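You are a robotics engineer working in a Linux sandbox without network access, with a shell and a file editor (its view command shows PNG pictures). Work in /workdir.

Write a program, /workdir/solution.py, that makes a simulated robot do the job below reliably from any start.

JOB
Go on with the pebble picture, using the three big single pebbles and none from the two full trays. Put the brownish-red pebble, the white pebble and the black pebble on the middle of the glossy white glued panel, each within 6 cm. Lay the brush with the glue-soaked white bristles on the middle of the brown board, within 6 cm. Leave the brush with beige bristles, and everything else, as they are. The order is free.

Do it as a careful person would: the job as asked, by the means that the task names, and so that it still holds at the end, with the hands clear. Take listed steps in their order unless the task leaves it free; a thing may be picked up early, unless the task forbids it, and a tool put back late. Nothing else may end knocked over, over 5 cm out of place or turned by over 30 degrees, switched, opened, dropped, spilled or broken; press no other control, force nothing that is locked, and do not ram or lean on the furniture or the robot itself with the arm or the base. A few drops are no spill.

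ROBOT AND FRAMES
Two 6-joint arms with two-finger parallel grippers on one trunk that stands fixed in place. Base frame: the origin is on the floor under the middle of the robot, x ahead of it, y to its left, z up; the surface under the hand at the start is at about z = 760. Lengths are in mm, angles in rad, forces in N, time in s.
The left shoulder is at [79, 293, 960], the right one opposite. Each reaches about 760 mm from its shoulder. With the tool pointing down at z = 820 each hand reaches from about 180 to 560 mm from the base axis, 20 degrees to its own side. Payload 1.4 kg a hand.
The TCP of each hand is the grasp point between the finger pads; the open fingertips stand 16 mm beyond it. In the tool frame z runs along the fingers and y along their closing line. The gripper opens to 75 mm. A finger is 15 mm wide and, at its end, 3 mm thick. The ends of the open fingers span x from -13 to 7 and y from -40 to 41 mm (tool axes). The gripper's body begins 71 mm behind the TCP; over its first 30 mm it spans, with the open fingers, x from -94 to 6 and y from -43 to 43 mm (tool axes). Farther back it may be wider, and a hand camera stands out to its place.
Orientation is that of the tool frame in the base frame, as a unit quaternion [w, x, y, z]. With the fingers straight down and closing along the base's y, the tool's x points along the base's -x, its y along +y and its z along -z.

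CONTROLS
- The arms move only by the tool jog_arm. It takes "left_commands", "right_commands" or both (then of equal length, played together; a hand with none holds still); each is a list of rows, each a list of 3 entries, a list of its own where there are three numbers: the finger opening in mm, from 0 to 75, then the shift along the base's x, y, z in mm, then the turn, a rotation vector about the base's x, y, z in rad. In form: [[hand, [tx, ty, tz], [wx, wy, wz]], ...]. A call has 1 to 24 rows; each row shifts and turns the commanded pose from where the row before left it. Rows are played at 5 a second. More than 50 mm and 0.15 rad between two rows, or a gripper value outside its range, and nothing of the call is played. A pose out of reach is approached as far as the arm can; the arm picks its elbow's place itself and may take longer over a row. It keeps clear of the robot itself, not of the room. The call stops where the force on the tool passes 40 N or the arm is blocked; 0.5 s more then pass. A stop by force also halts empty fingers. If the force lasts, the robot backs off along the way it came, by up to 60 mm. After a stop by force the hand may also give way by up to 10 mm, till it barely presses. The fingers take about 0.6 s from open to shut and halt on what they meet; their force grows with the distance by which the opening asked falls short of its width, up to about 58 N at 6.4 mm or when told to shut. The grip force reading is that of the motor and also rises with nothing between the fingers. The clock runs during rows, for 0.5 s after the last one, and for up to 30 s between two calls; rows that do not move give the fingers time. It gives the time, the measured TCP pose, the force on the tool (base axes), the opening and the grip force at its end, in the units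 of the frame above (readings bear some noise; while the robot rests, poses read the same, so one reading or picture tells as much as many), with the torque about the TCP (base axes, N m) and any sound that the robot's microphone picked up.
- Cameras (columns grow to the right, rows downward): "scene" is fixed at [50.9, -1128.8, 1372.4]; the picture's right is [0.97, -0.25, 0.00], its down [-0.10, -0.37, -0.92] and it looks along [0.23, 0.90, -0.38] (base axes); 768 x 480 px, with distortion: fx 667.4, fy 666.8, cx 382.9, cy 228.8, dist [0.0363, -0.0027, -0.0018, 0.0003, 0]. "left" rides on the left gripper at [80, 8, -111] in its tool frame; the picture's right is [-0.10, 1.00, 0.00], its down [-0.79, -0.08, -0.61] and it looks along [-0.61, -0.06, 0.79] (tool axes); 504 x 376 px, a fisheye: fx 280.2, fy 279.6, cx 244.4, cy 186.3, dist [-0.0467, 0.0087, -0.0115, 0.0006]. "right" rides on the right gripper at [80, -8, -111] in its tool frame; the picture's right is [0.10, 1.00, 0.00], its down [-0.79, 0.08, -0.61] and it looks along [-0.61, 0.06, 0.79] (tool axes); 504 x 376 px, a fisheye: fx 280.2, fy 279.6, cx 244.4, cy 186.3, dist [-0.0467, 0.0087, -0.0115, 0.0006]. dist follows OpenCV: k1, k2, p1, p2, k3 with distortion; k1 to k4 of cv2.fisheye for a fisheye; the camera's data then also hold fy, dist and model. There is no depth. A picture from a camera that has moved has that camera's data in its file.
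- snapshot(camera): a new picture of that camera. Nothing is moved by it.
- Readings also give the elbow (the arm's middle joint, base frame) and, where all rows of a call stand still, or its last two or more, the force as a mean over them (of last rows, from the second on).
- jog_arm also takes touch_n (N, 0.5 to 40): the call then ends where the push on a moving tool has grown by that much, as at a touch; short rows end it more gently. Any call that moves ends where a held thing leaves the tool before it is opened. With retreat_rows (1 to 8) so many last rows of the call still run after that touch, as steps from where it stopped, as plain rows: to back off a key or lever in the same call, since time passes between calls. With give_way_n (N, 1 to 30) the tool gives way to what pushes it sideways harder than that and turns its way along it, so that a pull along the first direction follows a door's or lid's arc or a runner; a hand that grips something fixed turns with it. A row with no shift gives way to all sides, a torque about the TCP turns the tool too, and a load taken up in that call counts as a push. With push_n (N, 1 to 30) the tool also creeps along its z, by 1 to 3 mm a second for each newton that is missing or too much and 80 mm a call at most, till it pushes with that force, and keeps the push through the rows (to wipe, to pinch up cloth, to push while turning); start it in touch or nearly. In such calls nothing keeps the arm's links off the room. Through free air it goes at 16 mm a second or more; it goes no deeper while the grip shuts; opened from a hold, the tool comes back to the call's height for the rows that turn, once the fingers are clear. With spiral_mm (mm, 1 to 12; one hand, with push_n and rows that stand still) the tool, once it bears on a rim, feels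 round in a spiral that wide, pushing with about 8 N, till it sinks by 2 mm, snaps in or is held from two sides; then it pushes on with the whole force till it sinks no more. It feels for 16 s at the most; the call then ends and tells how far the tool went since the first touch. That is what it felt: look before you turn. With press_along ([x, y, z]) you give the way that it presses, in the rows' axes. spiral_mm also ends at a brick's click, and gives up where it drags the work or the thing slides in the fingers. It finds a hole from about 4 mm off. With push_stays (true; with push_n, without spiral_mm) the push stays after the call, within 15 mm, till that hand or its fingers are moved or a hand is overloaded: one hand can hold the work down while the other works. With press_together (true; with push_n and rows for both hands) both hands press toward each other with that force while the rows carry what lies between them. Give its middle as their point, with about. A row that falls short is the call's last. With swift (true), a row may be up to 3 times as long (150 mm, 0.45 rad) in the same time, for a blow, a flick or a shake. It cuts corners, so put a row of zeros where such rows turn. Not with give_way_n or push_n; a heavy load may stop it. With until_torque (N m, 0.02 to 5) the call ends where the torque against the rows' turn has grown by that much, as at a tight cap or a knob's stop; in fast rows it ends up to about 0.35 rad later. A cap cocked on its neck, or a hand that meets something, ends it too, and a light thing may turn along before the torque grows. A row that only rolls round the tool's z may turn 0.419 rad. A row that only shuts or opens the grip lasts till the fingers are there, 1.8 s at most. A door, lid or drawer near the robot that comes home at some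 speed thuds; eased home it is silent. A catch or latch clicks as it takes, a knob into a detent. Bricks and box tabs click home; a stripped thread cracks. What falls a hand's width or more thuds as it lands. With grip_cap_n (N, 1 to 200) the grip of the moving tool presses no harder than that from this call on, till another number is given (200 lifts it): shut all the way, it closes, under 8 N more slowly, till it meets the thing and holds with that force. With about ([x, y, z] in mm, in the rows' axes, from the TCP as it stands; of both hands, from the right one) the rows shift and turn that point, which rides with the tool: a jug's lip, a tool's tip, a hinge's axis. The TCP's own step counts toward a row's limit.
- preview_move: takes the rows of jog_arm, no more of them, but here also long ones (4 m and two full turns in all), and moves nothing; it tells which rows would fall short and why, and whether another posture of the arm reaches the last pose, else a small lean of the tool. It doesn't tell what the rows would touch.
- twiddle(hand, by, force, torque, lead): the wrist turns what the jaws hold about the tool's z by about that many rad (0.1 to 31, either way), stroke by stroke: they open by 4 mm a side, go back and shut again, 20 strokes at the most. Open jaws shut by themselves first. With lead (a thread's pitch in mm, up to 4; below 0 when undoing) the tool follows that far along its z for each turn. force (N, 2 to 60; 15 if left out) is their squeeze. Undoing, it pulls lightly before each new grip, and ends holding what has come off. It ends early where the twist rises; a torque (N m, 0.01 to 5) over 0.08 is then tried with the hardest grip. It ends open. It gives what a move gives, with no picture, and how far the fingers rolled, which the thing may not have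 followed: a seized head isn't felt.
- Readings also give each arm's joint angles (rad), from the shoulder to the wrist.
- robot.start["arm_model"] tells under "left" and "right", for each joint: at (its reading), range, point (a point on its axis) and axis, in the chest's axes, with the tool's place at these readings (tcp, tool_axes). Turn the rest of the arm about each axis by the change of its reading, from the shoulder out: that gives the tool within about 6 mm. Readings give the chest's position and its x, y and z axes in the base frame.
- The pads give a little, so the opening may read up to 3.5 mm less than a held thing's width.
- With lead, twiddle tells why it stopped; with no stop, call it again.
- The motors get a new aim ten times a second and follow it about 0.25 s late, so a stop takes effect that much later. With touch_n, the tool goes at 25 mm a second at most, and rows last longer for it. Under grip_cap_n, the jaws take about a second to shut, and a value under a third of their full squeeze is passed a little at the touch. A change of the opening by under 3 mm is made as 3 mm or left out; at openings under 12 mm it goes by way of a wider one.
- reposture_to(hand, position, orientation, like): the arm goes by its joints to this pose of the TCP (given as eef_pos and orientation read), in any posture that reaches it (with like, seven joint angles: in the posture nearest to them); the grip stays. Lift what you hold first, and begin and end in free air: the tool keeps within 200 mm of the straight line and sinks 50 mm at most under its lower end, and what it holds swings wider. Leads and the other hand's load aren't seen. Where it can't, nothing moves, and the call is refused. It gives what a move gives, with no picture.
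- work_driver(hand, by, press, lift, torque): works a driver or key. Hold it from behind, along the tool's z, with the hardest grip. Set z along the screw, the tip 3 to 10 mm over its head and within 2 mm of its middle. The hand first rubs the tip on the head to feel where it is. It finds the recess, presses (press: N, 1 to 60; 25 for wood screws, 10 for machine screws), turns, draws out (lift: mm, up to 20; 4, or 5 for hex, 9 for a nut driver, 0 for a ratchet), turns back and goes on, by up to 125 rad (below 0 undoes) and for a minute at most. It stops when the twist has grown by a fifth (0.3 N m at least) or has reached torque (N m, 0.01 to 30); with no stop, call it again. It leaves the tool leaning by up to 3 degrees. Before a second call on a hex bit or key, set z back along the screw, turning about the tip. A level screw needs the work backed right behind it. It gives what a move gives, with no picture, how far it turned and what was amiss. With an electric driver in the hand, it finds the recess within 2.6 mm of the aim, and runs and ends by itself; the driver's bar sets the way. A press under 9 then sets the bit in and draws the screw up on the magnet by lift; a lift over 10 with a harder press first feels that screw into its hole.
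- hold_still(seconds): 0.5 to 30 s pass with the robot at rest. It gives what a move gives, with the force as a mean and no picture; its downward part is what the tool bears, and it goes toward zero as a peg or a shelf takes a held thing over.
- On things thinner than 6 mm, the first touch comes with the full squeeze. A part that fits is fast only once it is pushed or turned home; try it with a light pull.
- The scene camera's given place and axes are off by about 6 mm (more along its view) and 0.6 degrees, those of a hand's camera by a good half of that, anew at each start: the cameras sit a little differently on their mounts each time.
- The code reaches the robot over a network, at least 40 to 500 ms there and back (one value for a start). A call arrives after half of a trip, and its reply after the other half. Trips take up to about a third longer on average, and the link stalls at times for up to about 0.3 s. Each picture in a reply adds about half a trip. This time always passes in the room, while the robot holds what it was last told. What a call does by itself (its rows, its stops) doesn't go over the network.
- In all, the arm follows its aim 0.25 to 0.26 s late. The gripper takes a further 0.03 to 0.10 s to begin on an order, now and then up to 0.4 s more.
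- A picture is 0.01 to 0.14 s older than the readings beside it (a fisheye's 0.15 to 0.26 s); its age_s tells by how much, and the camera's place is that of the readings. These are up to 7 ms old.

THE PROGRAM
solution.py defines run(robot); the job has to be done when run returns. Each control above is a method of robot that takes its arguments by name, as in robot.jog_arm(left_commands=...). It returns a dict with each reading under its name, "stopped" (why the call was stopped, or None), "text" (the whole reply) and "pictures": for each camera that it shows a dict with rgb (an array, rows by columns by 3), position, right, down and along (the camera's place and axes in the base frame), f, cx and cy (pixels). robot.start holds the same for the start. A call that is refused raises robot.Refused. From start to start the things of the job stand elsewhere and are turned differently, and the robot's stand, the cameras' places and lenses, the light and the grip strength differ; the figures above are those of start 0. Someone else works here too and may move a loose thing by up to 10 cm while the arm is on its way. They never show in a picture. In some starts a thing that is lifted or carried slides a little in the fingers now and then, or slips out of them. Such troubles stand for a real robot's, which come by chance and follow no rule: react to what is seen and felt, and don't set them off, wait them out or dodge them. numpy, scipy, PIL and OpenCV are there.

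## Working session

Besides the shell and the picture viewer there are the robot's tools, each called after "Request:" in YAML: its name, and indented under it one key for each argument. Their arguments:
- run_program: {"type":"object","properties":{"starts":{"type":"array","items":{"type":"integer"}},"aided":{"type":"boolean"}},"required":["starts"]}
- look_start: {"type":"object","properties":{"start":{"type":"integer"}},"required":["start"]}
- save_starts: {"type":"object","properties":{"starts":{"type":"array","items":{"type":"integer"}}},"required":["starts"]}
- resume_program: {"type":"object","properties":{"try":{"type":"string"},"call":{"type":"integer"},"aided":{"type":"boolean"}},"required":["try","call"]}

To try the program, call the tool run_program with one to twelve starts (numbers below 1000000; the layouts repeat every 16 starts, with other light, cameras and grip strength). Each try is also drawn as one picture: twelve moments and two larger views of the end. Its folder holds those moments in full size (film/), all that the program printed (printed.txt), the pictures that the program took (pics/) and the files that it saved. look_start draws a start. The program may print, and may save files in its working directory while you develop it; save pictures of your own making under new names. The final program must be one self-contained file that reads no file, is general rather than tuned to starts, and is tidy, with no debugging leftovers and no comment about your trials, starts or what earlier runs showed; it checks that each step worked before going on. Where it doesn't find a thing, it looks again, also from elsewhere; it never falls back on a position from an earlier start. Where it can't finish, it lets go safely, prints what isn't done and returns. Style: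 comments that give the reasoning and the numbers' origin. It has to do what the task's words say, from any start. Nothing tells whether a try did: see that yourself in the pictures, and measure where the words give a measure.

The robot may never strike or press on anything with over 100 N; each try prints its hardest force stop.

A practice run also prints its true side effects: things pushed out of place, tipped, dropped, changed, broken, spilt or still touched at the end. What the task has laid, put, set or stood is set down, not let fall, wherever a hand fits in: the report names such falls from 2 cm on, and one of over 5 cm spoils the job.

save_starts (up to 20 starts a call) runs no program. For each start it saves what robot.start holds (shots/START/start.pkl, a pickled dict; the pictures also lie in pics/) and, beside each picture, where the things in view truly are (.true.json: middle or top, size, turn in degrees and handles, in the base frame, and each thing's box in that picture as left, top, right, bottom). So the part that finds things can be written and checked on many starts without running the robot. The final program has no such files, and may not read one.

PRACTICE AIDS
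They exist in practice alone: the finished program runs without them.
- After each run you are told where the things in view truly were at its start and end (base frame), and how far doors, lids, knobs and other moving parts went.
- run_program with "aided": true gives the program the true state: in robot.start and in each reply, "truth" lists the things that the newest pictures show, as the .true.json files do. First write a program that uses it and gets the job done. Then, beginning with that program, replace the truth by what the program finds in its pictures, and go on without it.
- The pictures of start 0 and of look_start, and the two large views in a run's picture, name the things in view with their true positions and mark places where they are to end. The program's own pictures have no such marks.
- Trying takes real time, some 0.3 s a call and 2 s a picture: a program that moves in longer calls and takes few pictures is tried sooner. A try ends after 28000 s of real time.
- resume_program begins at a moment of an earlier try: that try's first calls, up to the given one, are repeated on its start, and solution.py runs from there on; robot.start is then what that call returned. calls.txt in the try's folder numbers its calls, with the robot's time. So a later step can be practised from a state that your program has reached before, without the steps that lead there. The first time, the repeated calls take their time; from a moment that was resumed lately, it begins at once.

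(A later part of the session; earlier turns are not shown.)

```bash
cd /workdir; ls; ls dev runs; cat dev/mk.sh; cat dev/p1_base.py
```

```text
__pycache__
dev
pics
runs
shots
solution.py
start0
dev:
ba.py
ba2.py
ba3.py
beam.py
c1.py
c10.py
c11.py
c12.py
c2.py
c3.py
c4.py
c5.py
c6.py
c7.py
c8.py
c9.py
cal1.pkl
cal3.pkl
cal7.pkl
calib.pkl
camerr.py
data.py
dbg.py
final.py
fing.py
free.pkl
kin.py
lib.py
mk.sh
p1_base.py
p2_see.py
p3_plan.py
p4_arm.py
p5_job.py
t_fric.py
t_prev.py
t_survey.py
tips.py
truepose.py
v1.py
v2.py
x1left.pkl
x1right.pkl
x3left.pkl
x3right.pkl
x7left.pkl
x7right.pkl

runs:
002_start0
003_start1
003_start3
003_start7
005_start18
005_start20
005_start21
005_start24
005_start25
005_start26
005_start27
005_start28
005_start31
005_start33
005_start6
005_start9
006_start0
007_start0
008_start0
009_start0
009_start2
cd /workdir/dev; cat p1_base.py p2_see.py p3_plan.py p4_arm.py p5_job.py > final.py
if [ "$1" = final ]; then cp final.py ../solution.py; else cat final.py dbg.py $1 > ../solution.py; fi
python -m py_compile ../solution.py && wc -l final.py
"""Three loose pebbles onto the glued panel, the glue brush onto the brown board.

Each hand first photographs the bench from several poses. These pictures show where things lie
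and, by their overlap, how far the hand truly is from its readings. Each thing is then looked at
again from close by, gripped just above the bench, carried low, set down by touch and checked in
a new picture. Lengths are in mm, angles in rad, forces in N, all in the base frame.
"""
from dataclasses import dataclass, replace

import cv2
import numpy as np
from scipy.spatial.transform import Rotation

# ---------------------------------------------------------------------------------------------
# The room and the robot

BENCH = 760.0                       # height of the bench, as given
PLATE_TOP = BENCH + 8               # the panel and the board are 8 thick
TIP = 16.0                          # the fingertips stand this far beyond the TCP
OPEN = 75.0
# The beam that carries both arms overhangs the bench (triangulated in the scene camera's pictures).
BEAM_FRONT, BEAM_BOTTOM, BEAM_TOP, BEAM_END = 162.0, 800.0, 860.0, 436.0

# Link lengths, read from the arm model: each arm turns about a vertical axis at ARM_BASE, has
# three parallel pitch joints, then a side-swing joint and a roll joint that cross at the wrist.
SIDE = {"left": 1, "right": -1}
ARM_BASE = {hand: np.array([60.0, 300.0 * side, 960.0]) for hand, side in SIDE.items()}
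SHOULDER_OFFSET, UPPER_ARM, FOREARM, WRIST_DROP, FOREARM_BEND = 20.0, 264.0, 252.3, 73.6, 0.243
WRIST_TO_TCP = np.array([44.0, 0.0, 167.3])     # tool axes
UP = np.array([0.0, 0.0, 1.0])
TOOL_DOWN = np.diag([-1.0, 1.0, -1.0])


def turn(vector):
    """Rotation matrix (or matrices) of rotation vectors."""
    return Rotation.from_rotvec(vector).as_matrix()


def attitude(yaw, pitch=0.0, roll=0.0):
    """Tool orientation(s). Yaw 0 has the camera on the robot's side; a positive pitch swings the
    fingers away from the camera about their closing line; roll puts one fingertip lower."""
    angles = np.stack(np.broadcast_arrays(yaw, -np.asarray(pitch), roll), -1)
    return Rotation.from_euler("ZYX", angles).as_matrix() @ TOOL_DOWN


def wrap(angle, period=2 * np.pi):
    return (angle + period / 2) % period - period / 2


def azimuth(hand, point):
    offset = np.asarray(point)[..., :2] - ARM_BASE[hand][:2]
    return np.arctan2(offset[..., 1], offset[..., 0])


class Posture:
    """Inverse kinematics, elbow up, for one pose of the TCP or for an array of them."""

    def __init__(self, hand, position, orientation):
        base = ARM_BASE[hand]
        self.wrist = position - orientation @ WRIST_TO_TCP
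        heading = azimuth(hand, self.wrist)[..., None]
        out = np.cos(heading) * [1, 0, 0] + np.sin(heading) * [0, 1, 0]
        self.pitch_axis = np.cross(UP, out)
        self.roll_axis = orientation[..., 2]

        def dot(a, b):
            return (a * b).sum(-1, keepdims=True)

        lean = np.arctan2(dot(self.roll_axis, out), -dot(self.roll_axis, UP))
        self.swing_axis = np.cos(lean) * out + np.sin(lean) * UP
        self.shoulder = base + SHOULDER_OFFSET * out
        self.knuckle = self.wrist + WRIST_DROP * (np.cos(lean) * UP - np.sin(lean) * out)
        span = self.knuckle - self.shoulder
        stretch = np.sqrt(dot(span, span))
        rise = np.arctan2(dot(span, UP), dot(span, out))

        def corner(near, far):
            return np.arccos(np.clip((near**2 + stretch**2 - far**2) / (2 * near * stretch), -1, 1))

        upper = rise + corner(UPPER_ARM, FOREARM)
        self.elbow = self.shoulder + UPPER_ARM * (np.cos(upper) * out + np.sin(upper) * UP)
        ahead = -orientation[..., 0]
        self.stretch = stretch[..., 0]
        self.flex = (rise - corner(FOREARM, UPPER_ARM) + np.pi / 2 - FOREARM_BEND - lean)[..., 0]
        self.swing = np.arcsin(dot(self.roll_axis, self.pitch_axis))[..., 0]
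        self.roll = np.arctan2(dot(np.cross(ahead, self.swing_axis), self.roll_axis),
                               dot(self.swing_axis, ahead))[..., 0]

    def reachable(self):
        """The joints' ranges (1.54, 1.54, 2.06; stretch 516) less room for the reading errors."""
        return ((self.stretch < 496) & (self.stretch > 190) & (abs(self.flex) < 1.42)
                & (abs(self.swing) < 1.3) & (abs(self.roll) < 1.92))


class Errors:
    """How one hand and its camera truly lie against their readings.

    The values are the zero offsets of the five joints after the first (which only turns the
    hand's whole map), the wrist's sag per 100 mm of lever, the height of the arm over the bench,
    and the shift and turn of the camera on its mount. SPREAD holds their expected sizes: 2 to 6
    degrees in all at the hand, mostly from the wrist; about 3.5 mm and 0.35 degrees at the camera.
    """
    SPREAD = np.array([0.015, 0.02, 0.05, 0.035, 0.04, 0.012, 4.0] + [2.2] * 3 + [0.004] * 3)

    def __init__(self, hand, values=None):
        self.hand = hand
        self.values = np.zeros(len(self.SPREAD)) if values is None else values
        self.mount_shift, self.mount_turn = self.values[7:10], turn(self.values[10:13])
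        # The TCP is read about right straight ahead of the shoulder; that anchors the map.
        home = np.array([330.0, ARM_BASE[hand][1], 850.0])
        rotation, shift = self._joint_motion(home, TOOL_DOWN)
        self.anchor = home - (rotation @ home + shift) + self.values[6] * UP

    def _joint_motion(self, position, orientation):
        arm = Posture(self.hand, position, orientation)
        offsets = self.values[:5].copy()
        offsets[2] += self.values[5] * np.cross(arm.wrist - arm.knuckle, -UP) @ arm.pitch_axis / 100
        axes = np.array([arm.pitch_axis] * 3 + [arm.swing_axis, arm.roll_axis])
        points = arm.shoulder, arm.elbow, arm.knuckle, arm.wrist, arm.wrist
        rotation, shift = np.eye(3), np.zeros(3)
        for step, point in zip(turn(axes * offsets[:, None]), points):
            shift = shift + rotation @ (point - step @ point)
            rotation = rotation @ step
        return rotation, shift

    def true_pose(self, position, orientation):
        rotation, shift = self._joint_motion(position, orientation)
        return rotation @ position + shift + self.anchor, rotation @ orientation

    def reading_for(self, position, orientation):
        """The inverse of true_pose; the errors change slowly, so a few rounds find it."""
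        p, r = np.array(position, float), orientation
        for _ in range(4):
            true_p, true_r = self.true_pose(p, r)
            p, r = p + position - true_p, orientation @ true_r.T @ r
        return p, r


def finger_corners(opening):
    """Corners of the two wedge-shaped fingers in tool axes, [2, n, 3], from the given sizes and
    their outline in the hand cameras: 3 thick at the tip, 25 at the root."""
    outline = np.array([(6, 0, TIP), (6, 3, TIP), (-4, 0, TIP), (-4, 3, TIP), (6, 25, -52),
                        (6, 25, -66), (-45, 0, -34), (-94, 0, -54), (-20, 25, -66)], float)
    outline[:, 1] += opening / 2
    return np.array([outline * [1, -1, 1], outline])


# ---------------------------------------------------------------------------------------------
# Pictures

class View:
    """A picture of a hand's fisheye camera, with the readings under which it was taken."""

    def __init__(self, picture, mount, opening, errors):
        self.lens = picture
        self.rgb = np.ascontiguousarray(picture["rgb"][..., :3])
        self.mount, self.opening = mount, opening
        place, axes = self.read_camera(picture)
        self.read_orientation = axes @ mount[1].T
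        self.read_position = place - self.read_orientation @ mount[0]
        self.correct(errors)

    @staticmethod
    def read_camera(picture):
        axes = np.array([picture["right"], picture["down"], picture["along"]], float).T
        return np.array(picture["position"], float), Rotation.from_matrix(axes).as_matrix()

    def correct(self, errors):
        self.tcp, self.tool = errors.true_pose(self.read_position, self.read_orientation)
        self.place = self.tcp + self.tool @ (self.mount[0] + errors.mount_shift)
        self.axes = self.tool @ self.mount[1] @ errors.mount_turn

    def _distortion(self, angle):
        k, square = self.lens["dist"], angle * angle
        return 1 + square * (k[0] + square * (k[1] + square * (k[2] + square * k[3])))

    def pixels(self, points):
        local = (points - self.place) @ self.axes
        radius = np.hypot(local[..., 0], local[..., 1]) + 1e-9
        angle = np.minimum(np.arctan2(radius, local[..., 2]), 1.3)      # 1.3: beyond the picture
        scale = (angle * self._distortion(angle) / radius)[..., None]
        lens = self.lens
        return local[..., :2] * scale * [lens["f"], lens["fy"]] + [lens["cx"], lens["cy"]]

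    def rays(self, pixels):
        """Directions of pixels in the camera's own axes."""
        lens = self.lens
        flat = (pixels - [lens["cx"], lens["cy"]]) / [lens["f"], lens["fy"]]
        radius = np.linalg.norm(flat, axis=-1, keepdims=True) + 1e-9
        angle = radius
        for _ in range(8):
            angle = radius / self._distortion(angle)
        return np.concatenate([flat / radius * np.sin(angle), np.cos(angle)], -1)

    def tool_pixels(self, points):
        return self.pixels(self.tcp + np.asarray(points, float) @ self.tool.T)

    def clear_pixels(self):
        """Mask of the pixels that show neither the hand itself nor the lens's black rim."""
        height, width = self.rgb.shape[:2]
        hidden = np.zeros((height, width), np.uint8)
        palm = [(x, y, z) for x in (6, -94) for y in (-50, 50) for z in (-58, -130)] + [(-94, 0, -44)]
        for part in (*finger_corners(self.opening), palm):
            cv2.fillConvexPoly(hidden, cv2.convexHull(self.tool_pixels(part).astype(np.int32)), 1)
        rows, columns = np.mgrid[:height, :width]
        hidden[np.hypot(columns - self.lens["cx"], rows - self.lens["cy"]) > 0.97 * self.lens["f"]] = 1
        hidden[rows > self.tool_pixels((-94, 0, -44))[1]] = 1
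        return 1 - cv2.dilate(hidden, np.ones((9, 9), np.uint8))


def behind_beam(camera, points):
    """Whether the robot's beam hides these points of the bench from a camera at that place."""
    share = np.clip((BEAM_TOP - points[..., 2]) / (camera[..., 2] - points[..., 2]), 0, 1)
    crossing = points + share[..., None] * (camera - points)
    return ((np.minimum(crossing[..., 0], points[..., 0]) < BEAM_FRONT)
            & (abs(crossing[..., 1]) < BEAM_END + 15))


class TopView:
    """A view redrawn as a map of a level plane: rows run along x, columns along y.

    Colours are kept as logarithms, so that exposure and colour cast are mere offsets:
    light (mean), red (red over green) and yellow (green over blue).
    """

    def __init__(self, view, area, height, step, slant=1.9):
        x0, x1, y0, y1 = area
        self.view, self.step, self.origin, self.height = view, step, np.array([x0, y0], float), height
        x, y = np.meshgrid(np.arange(x0, x1, step), np.arange(y0, y1, step), indexing="ij")
        points = np.stack([x, y, np.full(x.shape, height)], -1)
        self.pixels = view.pixels(points).astype(np.float32)
        smooth = cv2.GaussianBlur(view.rgb.astype(np.float32), (0, 0), 0.6)
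        # The offset of 8 grey levels keeps the grain of black areas from counting as colour.
        log = np.log(cv2.remap(smooth, self.pixels, None, cv2.INTER_LINEAR) + 8)
        self.colour = log @ np.float32([[1 / 3, 1, 0], [1 / 3, -1, 1], [1 / 3, 0, -1]])
        self.seen = cv2.remap(view.clear_pixels(), self.pixels, None, cv2.INTER_NEAREST) > 0
        self.seen &= ~behind_beam(view.place, points - [4, 0, 0])
        # Flatter lines of sight smear things too much to measure them.
        aside, above = np.hypot(x - view.place[0], y - view.place[1]), view.place[2] - height
        self.seen &= aside < slant * above
        self.sharpness = 100 * above / (aside**2 + above**2)

    def place(self, row_column):
        return self.origin + np.asarray(row_column) * self.step

    def index(self, xy):
        return (np.asarray(xy) - self.origin) / self.step


def square(size):
    return np.ones((size, size), np.uint8)


def blur(image, sigma):
    return cv2.GaussianBlur(np.asarray(image, np.float32), (0, 0), sigma)


# ---------------------------------------------------------------------------------------------
# A hand finds its own errors

WORK_AREA = (165, 770, -520, 560)       # x and y range of the bench that the hands can reach
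FINGERTIPS = np.array([(6.0, -39.4, TIP), (6.0, 39.4, TIP)])    # as seen with the hand open


def fingertip_pixels(views):
    """Where the open fingertips show: they stay dark while the bench passes behind them."""
    brightness = np.sort([v.rgb.max(2) / np.median(v.rgb[:140].max(2)) for v in views], 0)
    still = blur(brightness[-2], 0.6)
    found = []
    for u, v in views[0].tool_pixels(FINGERTIPS).round().astype(int):
        crop = cv2.resize(still[v - 18:v + 22, u - 20:u + 20], None, fx=4, fy=4, interpolation=cv2.INTER_CUBIC)
        dark = crop < np.percentile(crop, [5, 65]).mean()
        _, labels, stats, _ = cv2.connectedComponentsWithStats(dark.astype(np.uint8))
        rows, columns = np.nonzero(labels == 1 + stats[1:, cv2.CC_STAT_AREA].argmax())
        tip = rows < rows.min() + 16
        found.append([(columns[tip].mean() + 0.5) / 4 - 0.5 + u - 20, rows.min() / 4 - 0.5 + v - 18])
    return np.array(found)


def match_patches(a, b, reach):
    """Pixel pairs [n, 2, 2] of corners that two top views share, at most reach cells apart."""
    half = 10
    border = half + reach + 1
    usable = np.zeros(a.seen.shape, np.uint8)
    usable[border:-border, border:-border] = 1
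    usable &= cv2.erode((a.seen & b.seen).astype(np.uint8), square(2 * half + 3))
    first, second = blur(a.colour, 1), blur(b.colour, 1)
    corners = cv2.goodFeaturesToTrack(first[..., 0] + 2 * first[..., 1], 60, 0.003, 10, mask=usable, blockSize=9)
    pairs = []
    for column, row in [] if corners is None else corners[:, 0].astype(int):
        patch = first[row - half:row + half + 1, column - half:column + half + 1]
        if patch.std((0, 1)).max() < 0.035:         # no more than grain
            continue
        around = second[row - border + 1:row + border, column - border + 1:column + border]
        score = cv2.matchTemplate(around, patch, cv2.TM_CCOEFF_NORMED)
        _, best, _, (j, i) = cv2.minMaxLoc(score)
        rivals = score.copy()
        rivals[max(i - 3, 0):i + 4, max(j - 3, 0):j + 4] = -1
        # A straight edge or a repeated pattern fits in several places and tells nothing.
        if best < 0.85 or rivals.max() > best - 0.04 or not (0 < i < 2 * reach and 0 < j < 2 * reach):
            continue
        di, dj = (0.5 * (s[0] - s[2]) / (s[0] - 2 * s[1] + s[2] - 1e-9)
                  for s in (score[i - 1:i + 2, j], score[i, j - 1:j + 2]))
        there = b.place([row + i + di - reach, column + j + dj - reach])
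        pairs.append([a.pixels[row, column], b.view.pixels(np.append(there, b.height))])
    return np.array(pairs).reshape(-1, 2, 2)


def calibrate(hand, views):
    """Fit the errors under which all views agree about the bench and about the fingertips.
    Returns them with the number of corner pairs that then agree within 2.5 mm."""
    level = BENCH + 4               # most corners belong to things from 0 to 8 high
    tips = fingertip_pixels(views)
    spread = Errors.SPREAD

    def misfit(scaled, matches):
        errors = Errors(hand, scaled * spread)
        for view in views:
            view.correct(errors)
        gaps = []
        for pair, rays in matches:
            slopes = [r @ v.axes.T for v, r in zip(pair, rays)]
            slopes = [s[:, :2] / s[:, 2:] for s in slopes]
            spots = [v.place[:2] + s * (level - v.place[2]) for v, s in zip(pair, slopes)]
            # A corner's unknown height (4 mm) shifts it along the parallax, not across it.
            parallax = slopes[0] - slopes[1]
            size = np.linalg.norm(parallax, axis=1) + 1e-9
            (gx, gy), (px, py) = (spots[0] - spots[1]).T, parallax.T / size
            gaps.append(np.c_[(gx * px + gy * py) / np.hypot(1, 4 * size), gx * py - gy * px])
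        return np.concatenate(gaps + [views[0].tool_pixels(FINGERTIPS) - tips])

    scaled = np.zeros(len(spread))
    gaps = misfit(scaled, [])
    for reach in (26, 8, 5):        # cells of 1.5 mm; at first the maps differ by up to 4 cm
        tops = [TopView(view, WORK_AREA, level, 1.5, slant=1.5) for view in views]
        matches = []
        for n, a in enumerate(tops):
            for b in tops[:n]:
                pairs = match_patches(a, b, reach)
                matches.append(((a.view, b.view), (a.view.rays(pairs[:, 0]), b.view.rays(pairs[:, 1]))))
        for tolerance in (8, 4, 2, 1.5, 1.5):       # Gauss-Newton, ever stricter with outliers
            gaps = misfit(scaled, matches)
            weight = 0.4 / np.sqrt(1 + (gaps**2).sum(1) / tolerance**2)
            weight[-2:] = 1.5       # the fingertips are found to better than a pixel
            weight = np.repeat(weight, 2)
            slope = np.stack([(misfit(scaled + 1e-3 * unit, matches) - gaps).ravel() * 1e3
                              for unit in np.eye(len(spread))], 1)
            scaled = scaled - np.linalg.lstsq(np.r_[slope * weight[:, None], np.eye(len(spread))],
                                              np.r_[gaps.ravel() * weight, scaled], rcond=None)[0]
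        gaps = misfit(scaled, matches)
    return Errors(hand, scaled * spread), int((np.linalg.norm(gaps[:-2], axis=1) < 2.5).sum())
```

```bash
cd /workdir; cat dev/p2_see.py
```

```text
# ---------------------------------------------------------------------------------------------
# Finding things. Points of the bench are complex numbers here, x + iy, so a turn is a product.

# Ranges of (light, red, yellow) against the bench's own colour: the values measured in pictures,
# widened by the difference between sunlight and shade (about 0.5, 0.1, 0.1).
COLOURS = {
    "brownish-red": ((-1.7, 0.36, 0.05), (-0.1, 0.78, 0.45)),
    "black": ((-3.0, -0.02, -0.08), (-0.6, 0.32, 0.2)),
    "stone white": ((-0.7, 0.07, -0.02), (0.7, 0.33, 0.2)),
    "metal": ((-1.0, 0.04, -0.05), (0.9, 0.30, 0.2)),
    "glue white": ((-0.6, 0.05, -0.08), (0.9, 0.30, 0.15)),     # beige bristles: yellow 0.25 to 0.3
    "wood": ((-1.2, 0.18, 0.24), (0.4, 0.48, 0.62)),
    "brown": ((-1.9, 0.55, 0.45), (-0.3, 1.2, 1.6)),
}


def grid(x0, x1, y0, y1, step):
    return np.add.outer(np.arange(x0, x1 + 1e-6, step), 1j * np.arange(y0, y1 + 1e-6, step)).ravel()


def ellipse(length, width, count=32):
    angle = np.linspace(0, 2 * np.pi, count, endpoint=False)
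    return length / 2 * np.cos(angle) + 0.5j * width * np.sin(angle)


def rectangle(length, width):
    return np.array([1, -1, -1, 1]) * length / 2 + 0.5j * width * np.array([1, 1, -1, -1])


@dataclass(eq=False)
class Shape:
    """What a thing looks like from above, about its middle, with its length along x."""
    name: str
    corners: np.ndarray
    height: float               # of its outline over what it lies on
    parts: list                 # (look, points, share of them that must have it); the first is the main one
    step: float = 1.25          # mm to a cell of the maps in which it is sought
    faint: float = 0.01         # the slope of colour per mm from which an edge counts
    period: float = np.pi       # the turn after which it looks the same

    def __post_init__(self):
        self.radius = abs(self.corners).max()
        ring = np.append(self.corners, self.corners[0])
        run = np.r_[0, np.cumsum(abs(np.diff(ring)))]
        count = int(np.clip(run[-1] / 3, 32, 100))
        stops = (np.arange(count) + 0.5) * run[-1] / count
        self.outline = np.interp(stops, run, ring)
        along = np.interp(stops + 0.3, run, ring) - self.outline
        self.normals = 1j * along / abs(along)


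def pebble(colour, name, length, width, height):
    """A single pebble has plain ground around it; one in a full tray has not."""
    return Shape(name, ellipse(length, width), height / 2,
                 [(colour, np.r_[0, ellipse(8, 6, 4), ellipse(18, 13, 8)], 0.85),
                  ("plain", np.concatenate([ellipse(size, size, 12) for size in (52, 66, 80)]), 0.65)])


def brush(name, *bristles):
    side = np.array([-82 + 2j, -79 + 5.5j, -72 + 8j, -50 + 8.5j, -5 + 6.7j, 10 + 7.2j, 22 + 10j,
                     56 + 10.5j, 78 + 13j, 82 + 11j])
    return Shape(name, np.r_[side, side[::-1].conj()], 6,
                 [("wood", grid(-74, 30, -3, 3, 6), 0.9), ("metal", grid(41, 53, -5, 5, 5), 0.7), *bristles],
                 period=2 * np.pi)


# Sizes as measured in top views. The pebbles are 17, 15 and 12 high.
RED = pebble("brownish-red", "brownish-red pebble", 32, 25, 17)
WHITE = pebble("stone white", "white pebble", 30, 24, 15)
BLACK = pebble("black", "black pebble", 31, 23, 12)
PEBBLES = (RED, WHITE, BLACK)
ANY_BRUSH = brush("brush")
BRUSH = brush("glue brush", ("glue white", grid(62, 77, -6, 6, 4), 0.9))
# The streaks of its glue tell the panel from the white paper under it and from a bare panel.
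PANEL = Shape("glued panel", rectangle(190, 150), 7,
              [("glue white", grid(-80, 80, -60, 60, 20), 0.85), ("streaky", grid(-84, 84, -63, 63, 14), 0.7)],
              step=1.75, faint=0.005)
BOARD = Shape("brown board", rectangle(190, 170), 7, [("brown", grid(-88, 88, -78, 80, 19.5), 0.85)], step=1.75)


@dataclass
class Found:
    shape: Shape
    spot: complex
    yaw: float
    score: float
    ground: float = BENCH       # height of what it lies on

    @property
    def top(self):
        return self.ground + self.shape.height + (1 if self.shape in (PANEL, BOARD) else self.shape.height)

    def points(self, own):
        return self.spot + own * np.exp(1j * self.yaw)

    def own(self, points):
        return (points - self.spot) * np.exp(-1j * self.yaw)


class Map:
    """Views blended into one top view, each counting most where it shows the bench largest."""

    def __init__(self, views, area, height, step, bench=0):
        total = weights = 0
        for view in views:
            top = TopView(view, area, height, step)
            shared = top.seen & (weights > 0)
            if shared.sum() > 200:                  # the exposure differs from picture to picture
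                top.colour[..., 0] -= np.median(top.colour[shared, 0] - total[shared, 0] / weights[shared])
            inside = cv2.distanceTransform(top.seen.astype(np.uint8), cv2.DIST_L2, 3) * step
            weight = top.sharpness**4 * np.minimum(inside / 25, 1)**2       # fade out over 25 mm
            total, weights = total + top.colour * weight[..., None], weights + weight
        self.area, self.step, self.seen = area, step, weights > 0
        self.colour = (total / (weights[..., None] + 1e-20) - bench).astype(np.float32)
        # Slopes of the colours per mm. Squared as complex numbers they tell how an edge runs,
        # whichever side is the brighter; the blur lets a thin line count like a step.
        smooth = blur(self.colour, 0.8) * np.float32([1, 2, 2])
        slope = (np.gradient(smooth, axis=0) + 1j * np.gradient(smooth, axis=1)) / step
        squared, inner = (slope**2).sum(2), cv2.erode(self.seen.astype(np.uint8), square(7))
        self.edges = blur(np.dstack([squared.real, squared.imag]) * inner[..., None], 1) * inner[..., None]
        self.strength = blur((abs(slope)**2).sum(2) * inner, 1) * inner

    def sample(self, image, points):
        cells = (np.atleast_2d(points) - complex(self.area[0], self.area[2])) / self.step
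        cells = np.dstack([cells.imag, cells.real]).astype(np.float32)
        return np.concatenate([cv2.remap(image, cells[first:first + 30000], None, cv2.INTER_LINEAR)
                               for first in range(0, len(cells), 30000)])

    def having(self, look):
        """1 where the map has that look."""
        if look == "plain":
            return blur(np.maximum(self.strength < 0.03**2, self.having("brown")), 1)   # brown is grainy
        if look == "streaky":
            light = self.colour[..., 0]
            ripple = blur(np.minimum(abs(blur(light, 1) - blur(light, 3.5)), 0.015), 3)
            return blur(ripple > 0.0055, 1)         # grain gives up to 0.004, the glue about 0.009
        low, high = COLOURS[look]
        return (self.seen & (self.colour > low).all(2) & (self.colour < high).all(2)).astype(np.float32)

    def _outline_fit(self, shape, faint, spots, yaws):
        """[yaw, spot]: 1 where edges run all along the outline, 0 on plain or jumbled ground."""
        field = self.edges / (self.strength + faint**2)[..., None]
        field, fits = np.dstack([field, self.strength > 0]), []
        for spin in np.exp(1j * yaws):
            edges, wanted = self.sample(field, spots[:, None] + shape.outline * spin), (shape.normals * spin)**2
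            shown = np.maximum(edges[..., 2].sum(1), 0.8 * len(wanted))     # a fifth may be hidden
            fits.append((edges[..., 0] @ wanted.real + edges[..., 1] @ wanted.imag) / shown)
        return np.array(fits)

    def candidates(self, shape):
        """The likeliest places of a shape, best first, scored from 0 to 1 by outline and looks."""
        masks = [self.having(look) for look, _, _ in shape.parts]

        def score(spots, yaws):
            scores = self._outline_fit(shape, shape.faint, spots, yaws)
            for mask, (_, points, needed) in zip(masks, shape.parts):
                shares = [self.sample(mask, spots[:, None] + points * spin).mean(1) for spin in np.exp(1j * yaws)]
                scores *= np.minimum(np.array(shares) / needed, 1)**2
            return scores

        spots = grid(*self.area, 2 * self.step)
        middle = blur(masks[0], abs(shape.corners.imag).max() / 2 / self.step)
        spots = spots[self.sample(middle, spots[:, None])[:, 0] > 0.55]
        if not len(spots):
            return []
        yaw_step = min(3 * self.step / shape.radius, 0.4)
        yaws = np.arange(0, shape.period, yaw_step)
        scores, found = score(spots, yaws), []
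        while scores.max() > 0.2 and len(found) < 5:
            i, j = np.unravel_index(scores.argmax(), scores.shape)
            scores[:, abs(spots - spots[j]) < 20] = 0
            # For the exact place, strong edges count for more than faint ones.
            near = spots[j] + self.step * grid(-2, 2, -2, 2, 1 / 3)
            turns = yaws[i] + yaw_step * np.linspace(-1.5, 1.5, 13)
            fits = self._outline_fit(shape, 5 * shape.faint, near, turns)
            i, j = np.unravel_index(fits.argmax(), fits.shape)
            found.append(Found(shape, near[j], turns[i], score(near[j:j + 1], turns[i:i + 1]).item()))
        return sorted(found, key=lambda f: -f.score)

    def clutter(self):
        """Points of the jumbled patches over 4 cm wide: the trays, the pots, the stacks."""
        jumbled = (blur(1 - self.having("plain"), 14 / self.step) > 0.55).astype(np.uint8)
        jumbled = cv2.morphologyEx(jumbled, cv2.MORPH_OPEN, square(int(40 / self.step)))
        points = grid(*self.area, 6)
        return points[self.sample(jumbled, points[:, None])[:, 0] > 0]


def find(shape, views, bench, around=None, ground=BENCH):
    """Where the views show a thing that lies at the height ground, or None. With around it is
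    sought only as far from there as someone may have moved it."""
    area = WORK_AREA
    if around is not None:
        reach = shape.radius + 125
        area = (around.real - reach, around.real + reach, around.imag - reach, around.imag + reach)
    chart = Map(views, area, ground + shape.height, shape.step, bench)
    candidates = chart.candidates(shape)
    if shape is WHITE:          # a brush's bristles or ferrule would pass for it
        for brush in chart.candidates(ANY_BRUSH):
            candidates = [c for c in candidates if brush.score < 0.5 or abs(brush.own(c.spot) - 58) > 24]
    # Things in full view score 0.7 to 0.97, the best of their look-alikes up to about 0.6.
    return replace(candidates[0], ground=ground) if candidates and candidates[0].score > 0.64 else None


def bench_colour(views):
    """The light blue bench fills most of the work area and is its bluest part."""
    chart = Map(views, WORK_AREA, BENCH, 4)
    colours = chart.colour[chart.seen]
    warmth = colours[:, 1] + colours[:, 2]
    return np.median(colours[warmth < np.percentile(warmth, 60)], 0)
```

```bash
cd /workdir; cat dev/p3_plan.py dev/p4_arm.py
```

```text
# ---------------------------------------------------------------------------------------------
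# Choosing poses: many are tried at once, and the cheapest that the arm can take wins

CLUTTER_TOP = BENCH + 48        # the pots, which are higher than the trays
LIFT = 32.0                     # 15 over the highest pebble, and too low for a slip to do harm


def hand_points(opening):
    """Points on the outside of a hand in tool axes: the fingers' edges, its body and its camera."""
    edges = [((7, 0, TIP), (7, 0, -52)), ((7, 3, TIP), (7, 25, -52)), ((-5, 0, TIP), (-45, 0, -34)),
             ((-5, 3, TIP), (-45, 14, -34)), ((-45, 14, -34), (-94, 5, -54)), ((-45, 14, -34), (-20, 25, -66))]
    finger = np.concatenate([np.linspace(a, b, 7) for a, b in edges]) + [0, opening / 2, 0]
    body = [(x, y, z) for x in (-94, -44, 6) for y in (-43, 0, 43) for z in (-71, -101)]
    camera = [(x, y, z) for x in (45, 78, 108) for y in (-22, 22) for z in (-108, -138)]
    return np.concatenate([finger, finger * [1, -1, 1], body, camera])


def room_to_robot(points):
    """Least distance of each set of points [..., n, 3] from the beam and from what stands on it."""
    x, y, z = np.moveaxis(points, -1, 0)
    outside = np.stack([x - BEAM_FRONT, abs(y) - BEAM_END, np.maximum(BEAM_BOTTOM - z, z - BEAM_TOP)])
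    beam = np.linalg.norm(np.maximum(outside, 0), axis=0) + np.minimum(outside.max(0), 0)
    posts = np.hypot(x - 60, np.minimum(abs(y), abs(abs(y) - 300))) - 50
    return np.minimum(beam, posts).min(-1)


class Poses:
    """Candidate poses of one hand, with what each would cost."""

    def __init__(self, hand, position, orientation, opening):
        self.position, self.orientation = position, orientation
        self.points = position[:, None] + hand_points(opening) @ np.swapaxes(orientation, 1, 2)
        arm = Posture(hand, position, orientation)
        self.room, self.reachable = room_to_robot(self.points), arm.reachable()
        # Near the ends of its joints' ranges the arm sags and answers less finely.
        self.cost = np.maximum((arm.stretch - 440) / 56, 0)**2 + (arm.roll / 1.9)**4
        self.cost += np.maximum((18 - self.room) / 6, 0)**2
        self.cost[~self.reachable | (self.room < 4)] = np.inf

    def pose(self, index):
        return self.position[index], self.orientation[index]

    def best(self):
        """Index of the cheapest pose, or None if there is no possible one."""
        return int(self.cost.argmin()) if np.isfinite(self.cost.min()) else None


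class Obstacles:
    """Heights of what lies on the bench, in cells of 2 mm."""

    def __init__(self, things, clutter):
        x0, x1, y0, y1 = WORK_AREA
        self.origin = complex(x0 - 200, y0 - 200)
        self.heights = np.zeros(((x1 - x0 + 400) // 2, (y1 - y0 + 400) // 2), np.float32)
        self.heights[self._cells(clutter)] = CLUTTER_TOP
        self.heights = cv2.dilate(self.heights, square(9))      # out to the trays' rims
        for thing in sorted(things, key=lambda t: t.top):
            rows, columns = self._cells(thing.points(thing.shape.corners))
            cv2.fillPoly(self.heights, [np.c_[columns, rows].astype(np.int32)], thing.top)

    def _cells(self, points):
        cells = (points - self.origin) / 2
        return (np.clip(np.rint(cells.real).astype(int), 0, self.heights.shape[0] - 1),
                np.clip(np.rint(cells.imag).astype(int), 0, self.heights.shape[1] - 1))

    def near(self, points, margin):
        """The greatest height within margin of each point."""
        size = 2 * round(margin / 2) + 1
        disc = cv2.getStructuringElement(cv2.MORPH_ELLIPSE, (size, size))
        return cv2.dilate(self.heights, disc)[self._cells(points)]

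    def cost(self, points):
        """For each set of points [m, n, 3]: more the nearer it comes to an obstacle."""
        flat = points[..., 0] + 1j * points[..., 1]
        return sum(price * (self.near(flat, margin) > points[..., 2]).any(1)
                   for margin, price in ((10, 1), (6, 3), (4, 6), (0, 30)))


def combinations(*values):
    return [array.ravel() for array in np.meshgrid(*values, indexing="ij")]


def jaw_opening(shape):
    """About 12 mm of room on either side of a pebble or of the brush's neck."""
    return 38.0 if shape is BRUSH else 48.0


def tip_gap(shape):
    """How far the fingertips stay over the ground: enough to keep them out of the glue, yet
    below the widest part of the flattest pebble (6) and of the brush's handle (4)."""
    return 1.0 if shape is BRUSH else 2.5


def holding_poses(hand, shape, spots, ground, yaw, pitch, roll):
    """Poses in which the tool's axis runs through a thing that rests at spots."""
    orientation = attitude(yaw, pitch, roll)
    tips = np.array([(x, y * jaw_opening(shape) / 2, TIP) for x in (7, -5) for y in (-1, 1)])
    over_middle = tip_gap(shape) - (orientation[:, 2] @ tips.T).min(1) - shape.height
    middle = np.c_[spots.real, spots.imag, np.full(len(spots), ground + shape.height)]
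    position = middle + orientation[:, :, 2] * (over_middle / orientation[:, 2, 2])[:, None]
    return Poses(hand, position, orientation, jaw_opening(shape))


PITCHES = np.radians([-24, -16, -8, 0, 8, 16, 22, 28, 34, 40])


def plan_grip(hand, thing, obstacles):
    """The ways to take a thing, and the pitch of each. A pebble is best taken across its width;
    the brush must be, by its neck, near its centre of mass and well away from the glue."""
    if thing.shape is BRUSH:
        turns, along = np.radians([0, 180]), [5.0, -10.0, 22.0]
    else:
        turns, along = np.radians(np.arange(0, 360, 12)), [0.0]
    turns, along, pitch, roll = combinations(turns, along, PITCHES, [0, -0.1, 0.1])
    poses = holding_poses(hand, thing.shape, thing.points(along), thing.ground, thing.yaw + turns, pitch, roll)
    poses.cost += 4 * np.sin(turns)**2 + (along / 25)**2 + (pitch / 0.4)**2 + (roll / 0.06)**2
    poses.cost += obstacles.cost(poses.points)
    raised = [poses.points + height * UP for height in (LIFT / 2, LIFT)]
    poses.cost[room_to_robot(np.concatenate(raised, 1)) < 4] = np.inf
    return poses, pitch


def plan_release(hand, shape, aim, ground, pitches, obstacles):
    """The ways to set a thing down at aim or up to 20 mm short of it, and the pitch of each."""
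    heading = azimuth(hand, [aim.real, aim.imag])
    rolls = [0, -0.14, 0.14, -0.28, 0.28] if shape is BRUSH else [0]
    short, yaw, pitch, roll = combinations([0, 10, 20], np.radians(np.arange(-105, 106, 15)), pitches, rolls)
    spots = aim - short * np.exp(1j * heading)
    poses = holding_poses(hand, shape, spots, ground, heading + yaw, pitch, roll)
    poses.cost += (short / 12)**2 + (pitch / 0.6)**2 + (roll / 0.2)**2 + obstacles.cost(poses.points)
    return poses, pitch


def plan_look(hand, thing, like):
    """A pose, turned as nearly as may be to like, whose camera shows the thing clear of the
    fingers. The picture begins about straight along the tool's axis from the camera, 80 mm off
    that axis, so a large thing is put farther off and towards the fingers' side."""
    radius = thing.shape.radius
    yaw, pitch, farther = combinations(np.radians(np.arange(0, 360, 10)), PITCHES[1:-1], [0, 30])
    orientation = attitude(yaw, pitch)
    in_tool = np.c_[np.full(len(yaw), min(0, 55 - radius)), 0 * yaw, 70 + 0.75 * radius + farther]
    position = [thing.spot.real, thing.spot.imag, thing.top] - (orientation @ in_tool[..., None])[..., 0]
    poses = Poses(hand, position, orientation, OPEN)
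    poses.cost += Rotation.from_matrix(orientation @ like.T).magnitude() + (pitch / 0.3)**2 + farther / 60
    rim = thing.points(thing.shape.outline * (1 + 8 / radius))
    camera = position + orientation @ [80, 0, -111]
    poses.cost += 30 * behind_beam(camera[:, None], np.c_[rim.real, rim.imag, np.full(len(rim), thing.top)]).mean(1)
    return poses


# ---------------------------------------------------------------------------------------------
# Moving an arm
#
# Friction holds the tool 4 to 9 mm behind its command in height, and the arm is soft: about 0.4 N
# for each further mm. The force readings are too unsteady to show so light a touch, but the
# position is read to 0.1 mm. So a touch is known by the tool no longer following.

GRIP_FORCE = 30.0       # a hundred times the weight of a pebble or the brush
REST = (np.zeros(3), np.zeros(3))
STALL = 7.0             # mm of command without answer: about 3 N; sticking joints give up to 4 mm


def angles_of(hand, position, orientation):
    """Yaw, pitch and roll, the yaw counted the way round that the roll joint can go."""
    yaw, pitch, roll = Rotation.from_matrix(orientation @ TOOL_DOWN).as_euler("ZYX")
    heading = azimuth(hand, position - orientation @ WRIST_TO_TCP)
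    return np.array([heading + wrap(yaw - heading), -pitch, roll])


def straight_way(hand, start, end, stride, turning=0.13):
    """Poses from one to another, at most stride and turning apart, eased so that a load is not jerked."""
    angles = angles_of(hand, *start)
    shift, swing = end[0] - start[0], angles_of(hand, *end) - angles
    # Easing makes the longest step 1.5 times the mean one.
    count = int(np.ceil(1.5 * max(np.linalg.norm(shift) / stride, abs(swing).sum() / turning, 0.1)))
    t = np.arange(1, count + 1)[:, None] / count
    t = t * t * (3 - 2 * t)
    return start[0] + t * shift, attitude(*(angles + t * swing).T)


def whole_way(hand, stops, stride, turning=0.13):
    legs = [straight_way(hand, a, b, stride, turning) for a, b in zip(stops, stops[1:])]
    return [np.concatenate(part) for part in zip(*legs)]


class Arm:
    """One arm, spoken to in true poses."""

    def __init__(self, robot, hand):
        self.robot, self.hand = robot, hand
        self.errors = Errors(hand)
        self.bench = None               # the bench's colour in this hand's camera
        self.jaws = OPEN                # the opening last asked for
        self.lead = np.zeros(3)         # how far the commanded position is ahead of the reading
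        self._note(robot.start)
        place, axes = View.read_camera(robot.start["pictures"][hand])
        self.mount = (self.read_orientation.T @ (place - self.read_position), self.read_orientation.T @ axes)

    def _note(self, reply):
        w, x, y, z = reply[self.hand + "_orientation"]
        self.read_orientation = Rotation.from_quat([x, y, z, w]).as_matrix()
        self.read_position = np.array(reply[self.hand + "_eef_pos"], float)
        self.opening = reply[self.hand + "_opening"]

    @property
    def pose(self):
        return self.errors.true_pose(self.read_position, self.read_orientation)

    @property
    def position(self):
        return self.pose[0]

    @property
    def orientation(self):
        return self.pose[1]

    @property
    def holding(self):
        """Empty jaws shut to 0; the thinnest thing, the brush on its edge, reads over 4."""
        return self.jaws == 0 and self.opening > 4

    def _play(self, rows, **options):
        """Play rows of (shift, turn). False if they were stopped."""
        for first in range(0, len(rows), 24):
            part, before = rows[first:first + 24], self.read_position
            commands = [[self.jaws, list(map(float, shift)), list(map(float, spin))] for shift, spin in part]
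            reply = self.robot.jog_arm(**{self.hand + "_commands": commands}, **options)
            self._note(reply)
            self.lead += np.sum([shift for shift, _ in part], 0) - (self.read_position - before)
            if reply["stopped"] or np.linalg.norm(self.lead) > 30 or "out of reach" in reply["text"]:
                self.lead[:] = 0        # the robot has taken the command back to where the tool is
            if reply["stopped"]:
                return False
        return True

    def _rows(self, positions, orientations):
        rows, p, r = [], self.read_position, self.read_orientation
        for pose in zip(positions, orientations):
            next_p, next_r = self.errors.reading_for(*pose)
            rows.append((next_p - p, Rotation.from_matrix(next_r @ r.T).as_rotvec()))
            p, r = next_p, next_r
        return rows

    def move(self, position, orientation, stride=36):
        """Go straight there, to within the joints' friction. False if stopped."""
        rows = self._rows(*straight_way(self.hand, self.pose, (np.array(position, float), orientation), stride))
        # The lead left by the last move is given up on the way, or it would add to the new one.
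        share = self.lead / max(len(rows), 3)
        rows += [REST] * max(3 - len(rows), 0)
        return self._play([(shift - share, spin) for shift, spin in rows] + [REST])

    def _route(self, position, orientation):
        """Stops on a way there. Where the straight one grazes the beam, the hand backs away from
        it, turns, and comes in again."""
        ends = self.pose, (np.array(position, float), orientation)

        def room(stops):
            positions, orientations = whole_way(self.hand, stops, 12)
            poses = Poses(self.hand, positions, orientations, self.opening)
            return min(poses.room.min(), 12) - 20 * np.mean(~poses.reachable)

        detours = [[ends[0], *[(np.maximum(p, [BEAM_FRONT + out, -np.inf, 0]), r) for p, r in ends], ends[1]]
                   for out in (60, 85, 110, 135)]
        return max([list(ends)] + detours, key=lambda stops: room(stops) - 1.5 * (len(stops) > 2))

    def travel(self, position, orientation, stride=36):
        stops = self._route(position, orientation)
        return all(self.move(*stop, stride) for stop in stops[1:])

    def can_come_down(self, position, orientation):
        """Whether the robot, which keeps clear of its body by its readings, would go there."""
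        stops = self._route(position + LIFT * UP, orientation) + [(position, orientation)]
        rows = self._rows(*whole_way(self.hand, stops, 200, turning=0.6))[:24]
        commands = [[self.jaws, shift.tolist(), spin.tolist()] for shift, spin in rows]
        commands[0][1] = (rows[0][0] - self.lead).tolist()
        return not self.robot.preview_move(**{self.hand + "_commands": commands}).get(self.hand + " hand would fall short")

    def _step(self, over, rise):
        """One small step in height that also steers the TCP over a place."""
        aside = np.clip(0.7 * (over - self.position)[:2], -5, 5)
        (shift, spin), = self._rows([self.position + [*aside, rise]], [self.orientation])
        return self._play([(shift, spin)])

    def sink(self, position):
        """Come down towards the pose of a grip or release until the tool rests on something.
        False if there is nothing down to 12 mm below it."""
        mark, idle = self.position[2], -12.0        # friction first has to change sides
        while (height := self.position[2] - position[2]) > -12:
            drop = np.clip(height / 3, 2.5, 5)
            moved_on = self._step(position, -drop)
            idle += drop
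            if self.position[2] < mark - 1.2:
                mark, idle = self.position[2], 0.0
            if idle > STALL or not moved_on:
                return True
        return False

    def ease_up(self, over, gap):
        """After a touch, hover gap above it, exactly over a place."""
        floor = self.position[2]
        self._step(over, STALL + 3)
        for _ in range(10):
            if self.position[2] > floor + gap - 0.7:
                break
            self._step(over, 2)
        # Taking the upward pull off again keeps the jaws from climbing over a round pebble.
        self._step(over, -5)
        for _ in range(3):
            if np.linalg.norm((self.position - over)[:2]) > 1.5:
                self._step(over, 0)

    def set_jaws(self, opening):
        if opening != self.jaws:
            self.jaws = float(opening)
            self._play([REST], grip_cap_n=GRIP_FORCE)
            self._play([REST])          # the jaws start late; this gives them time to settle

    def look(self):
        picture = self.robot.snapshot(camera=self.hand)["pictures"][self.hand]
        return View(picture, self.mount, self.opening, self.errors)
```

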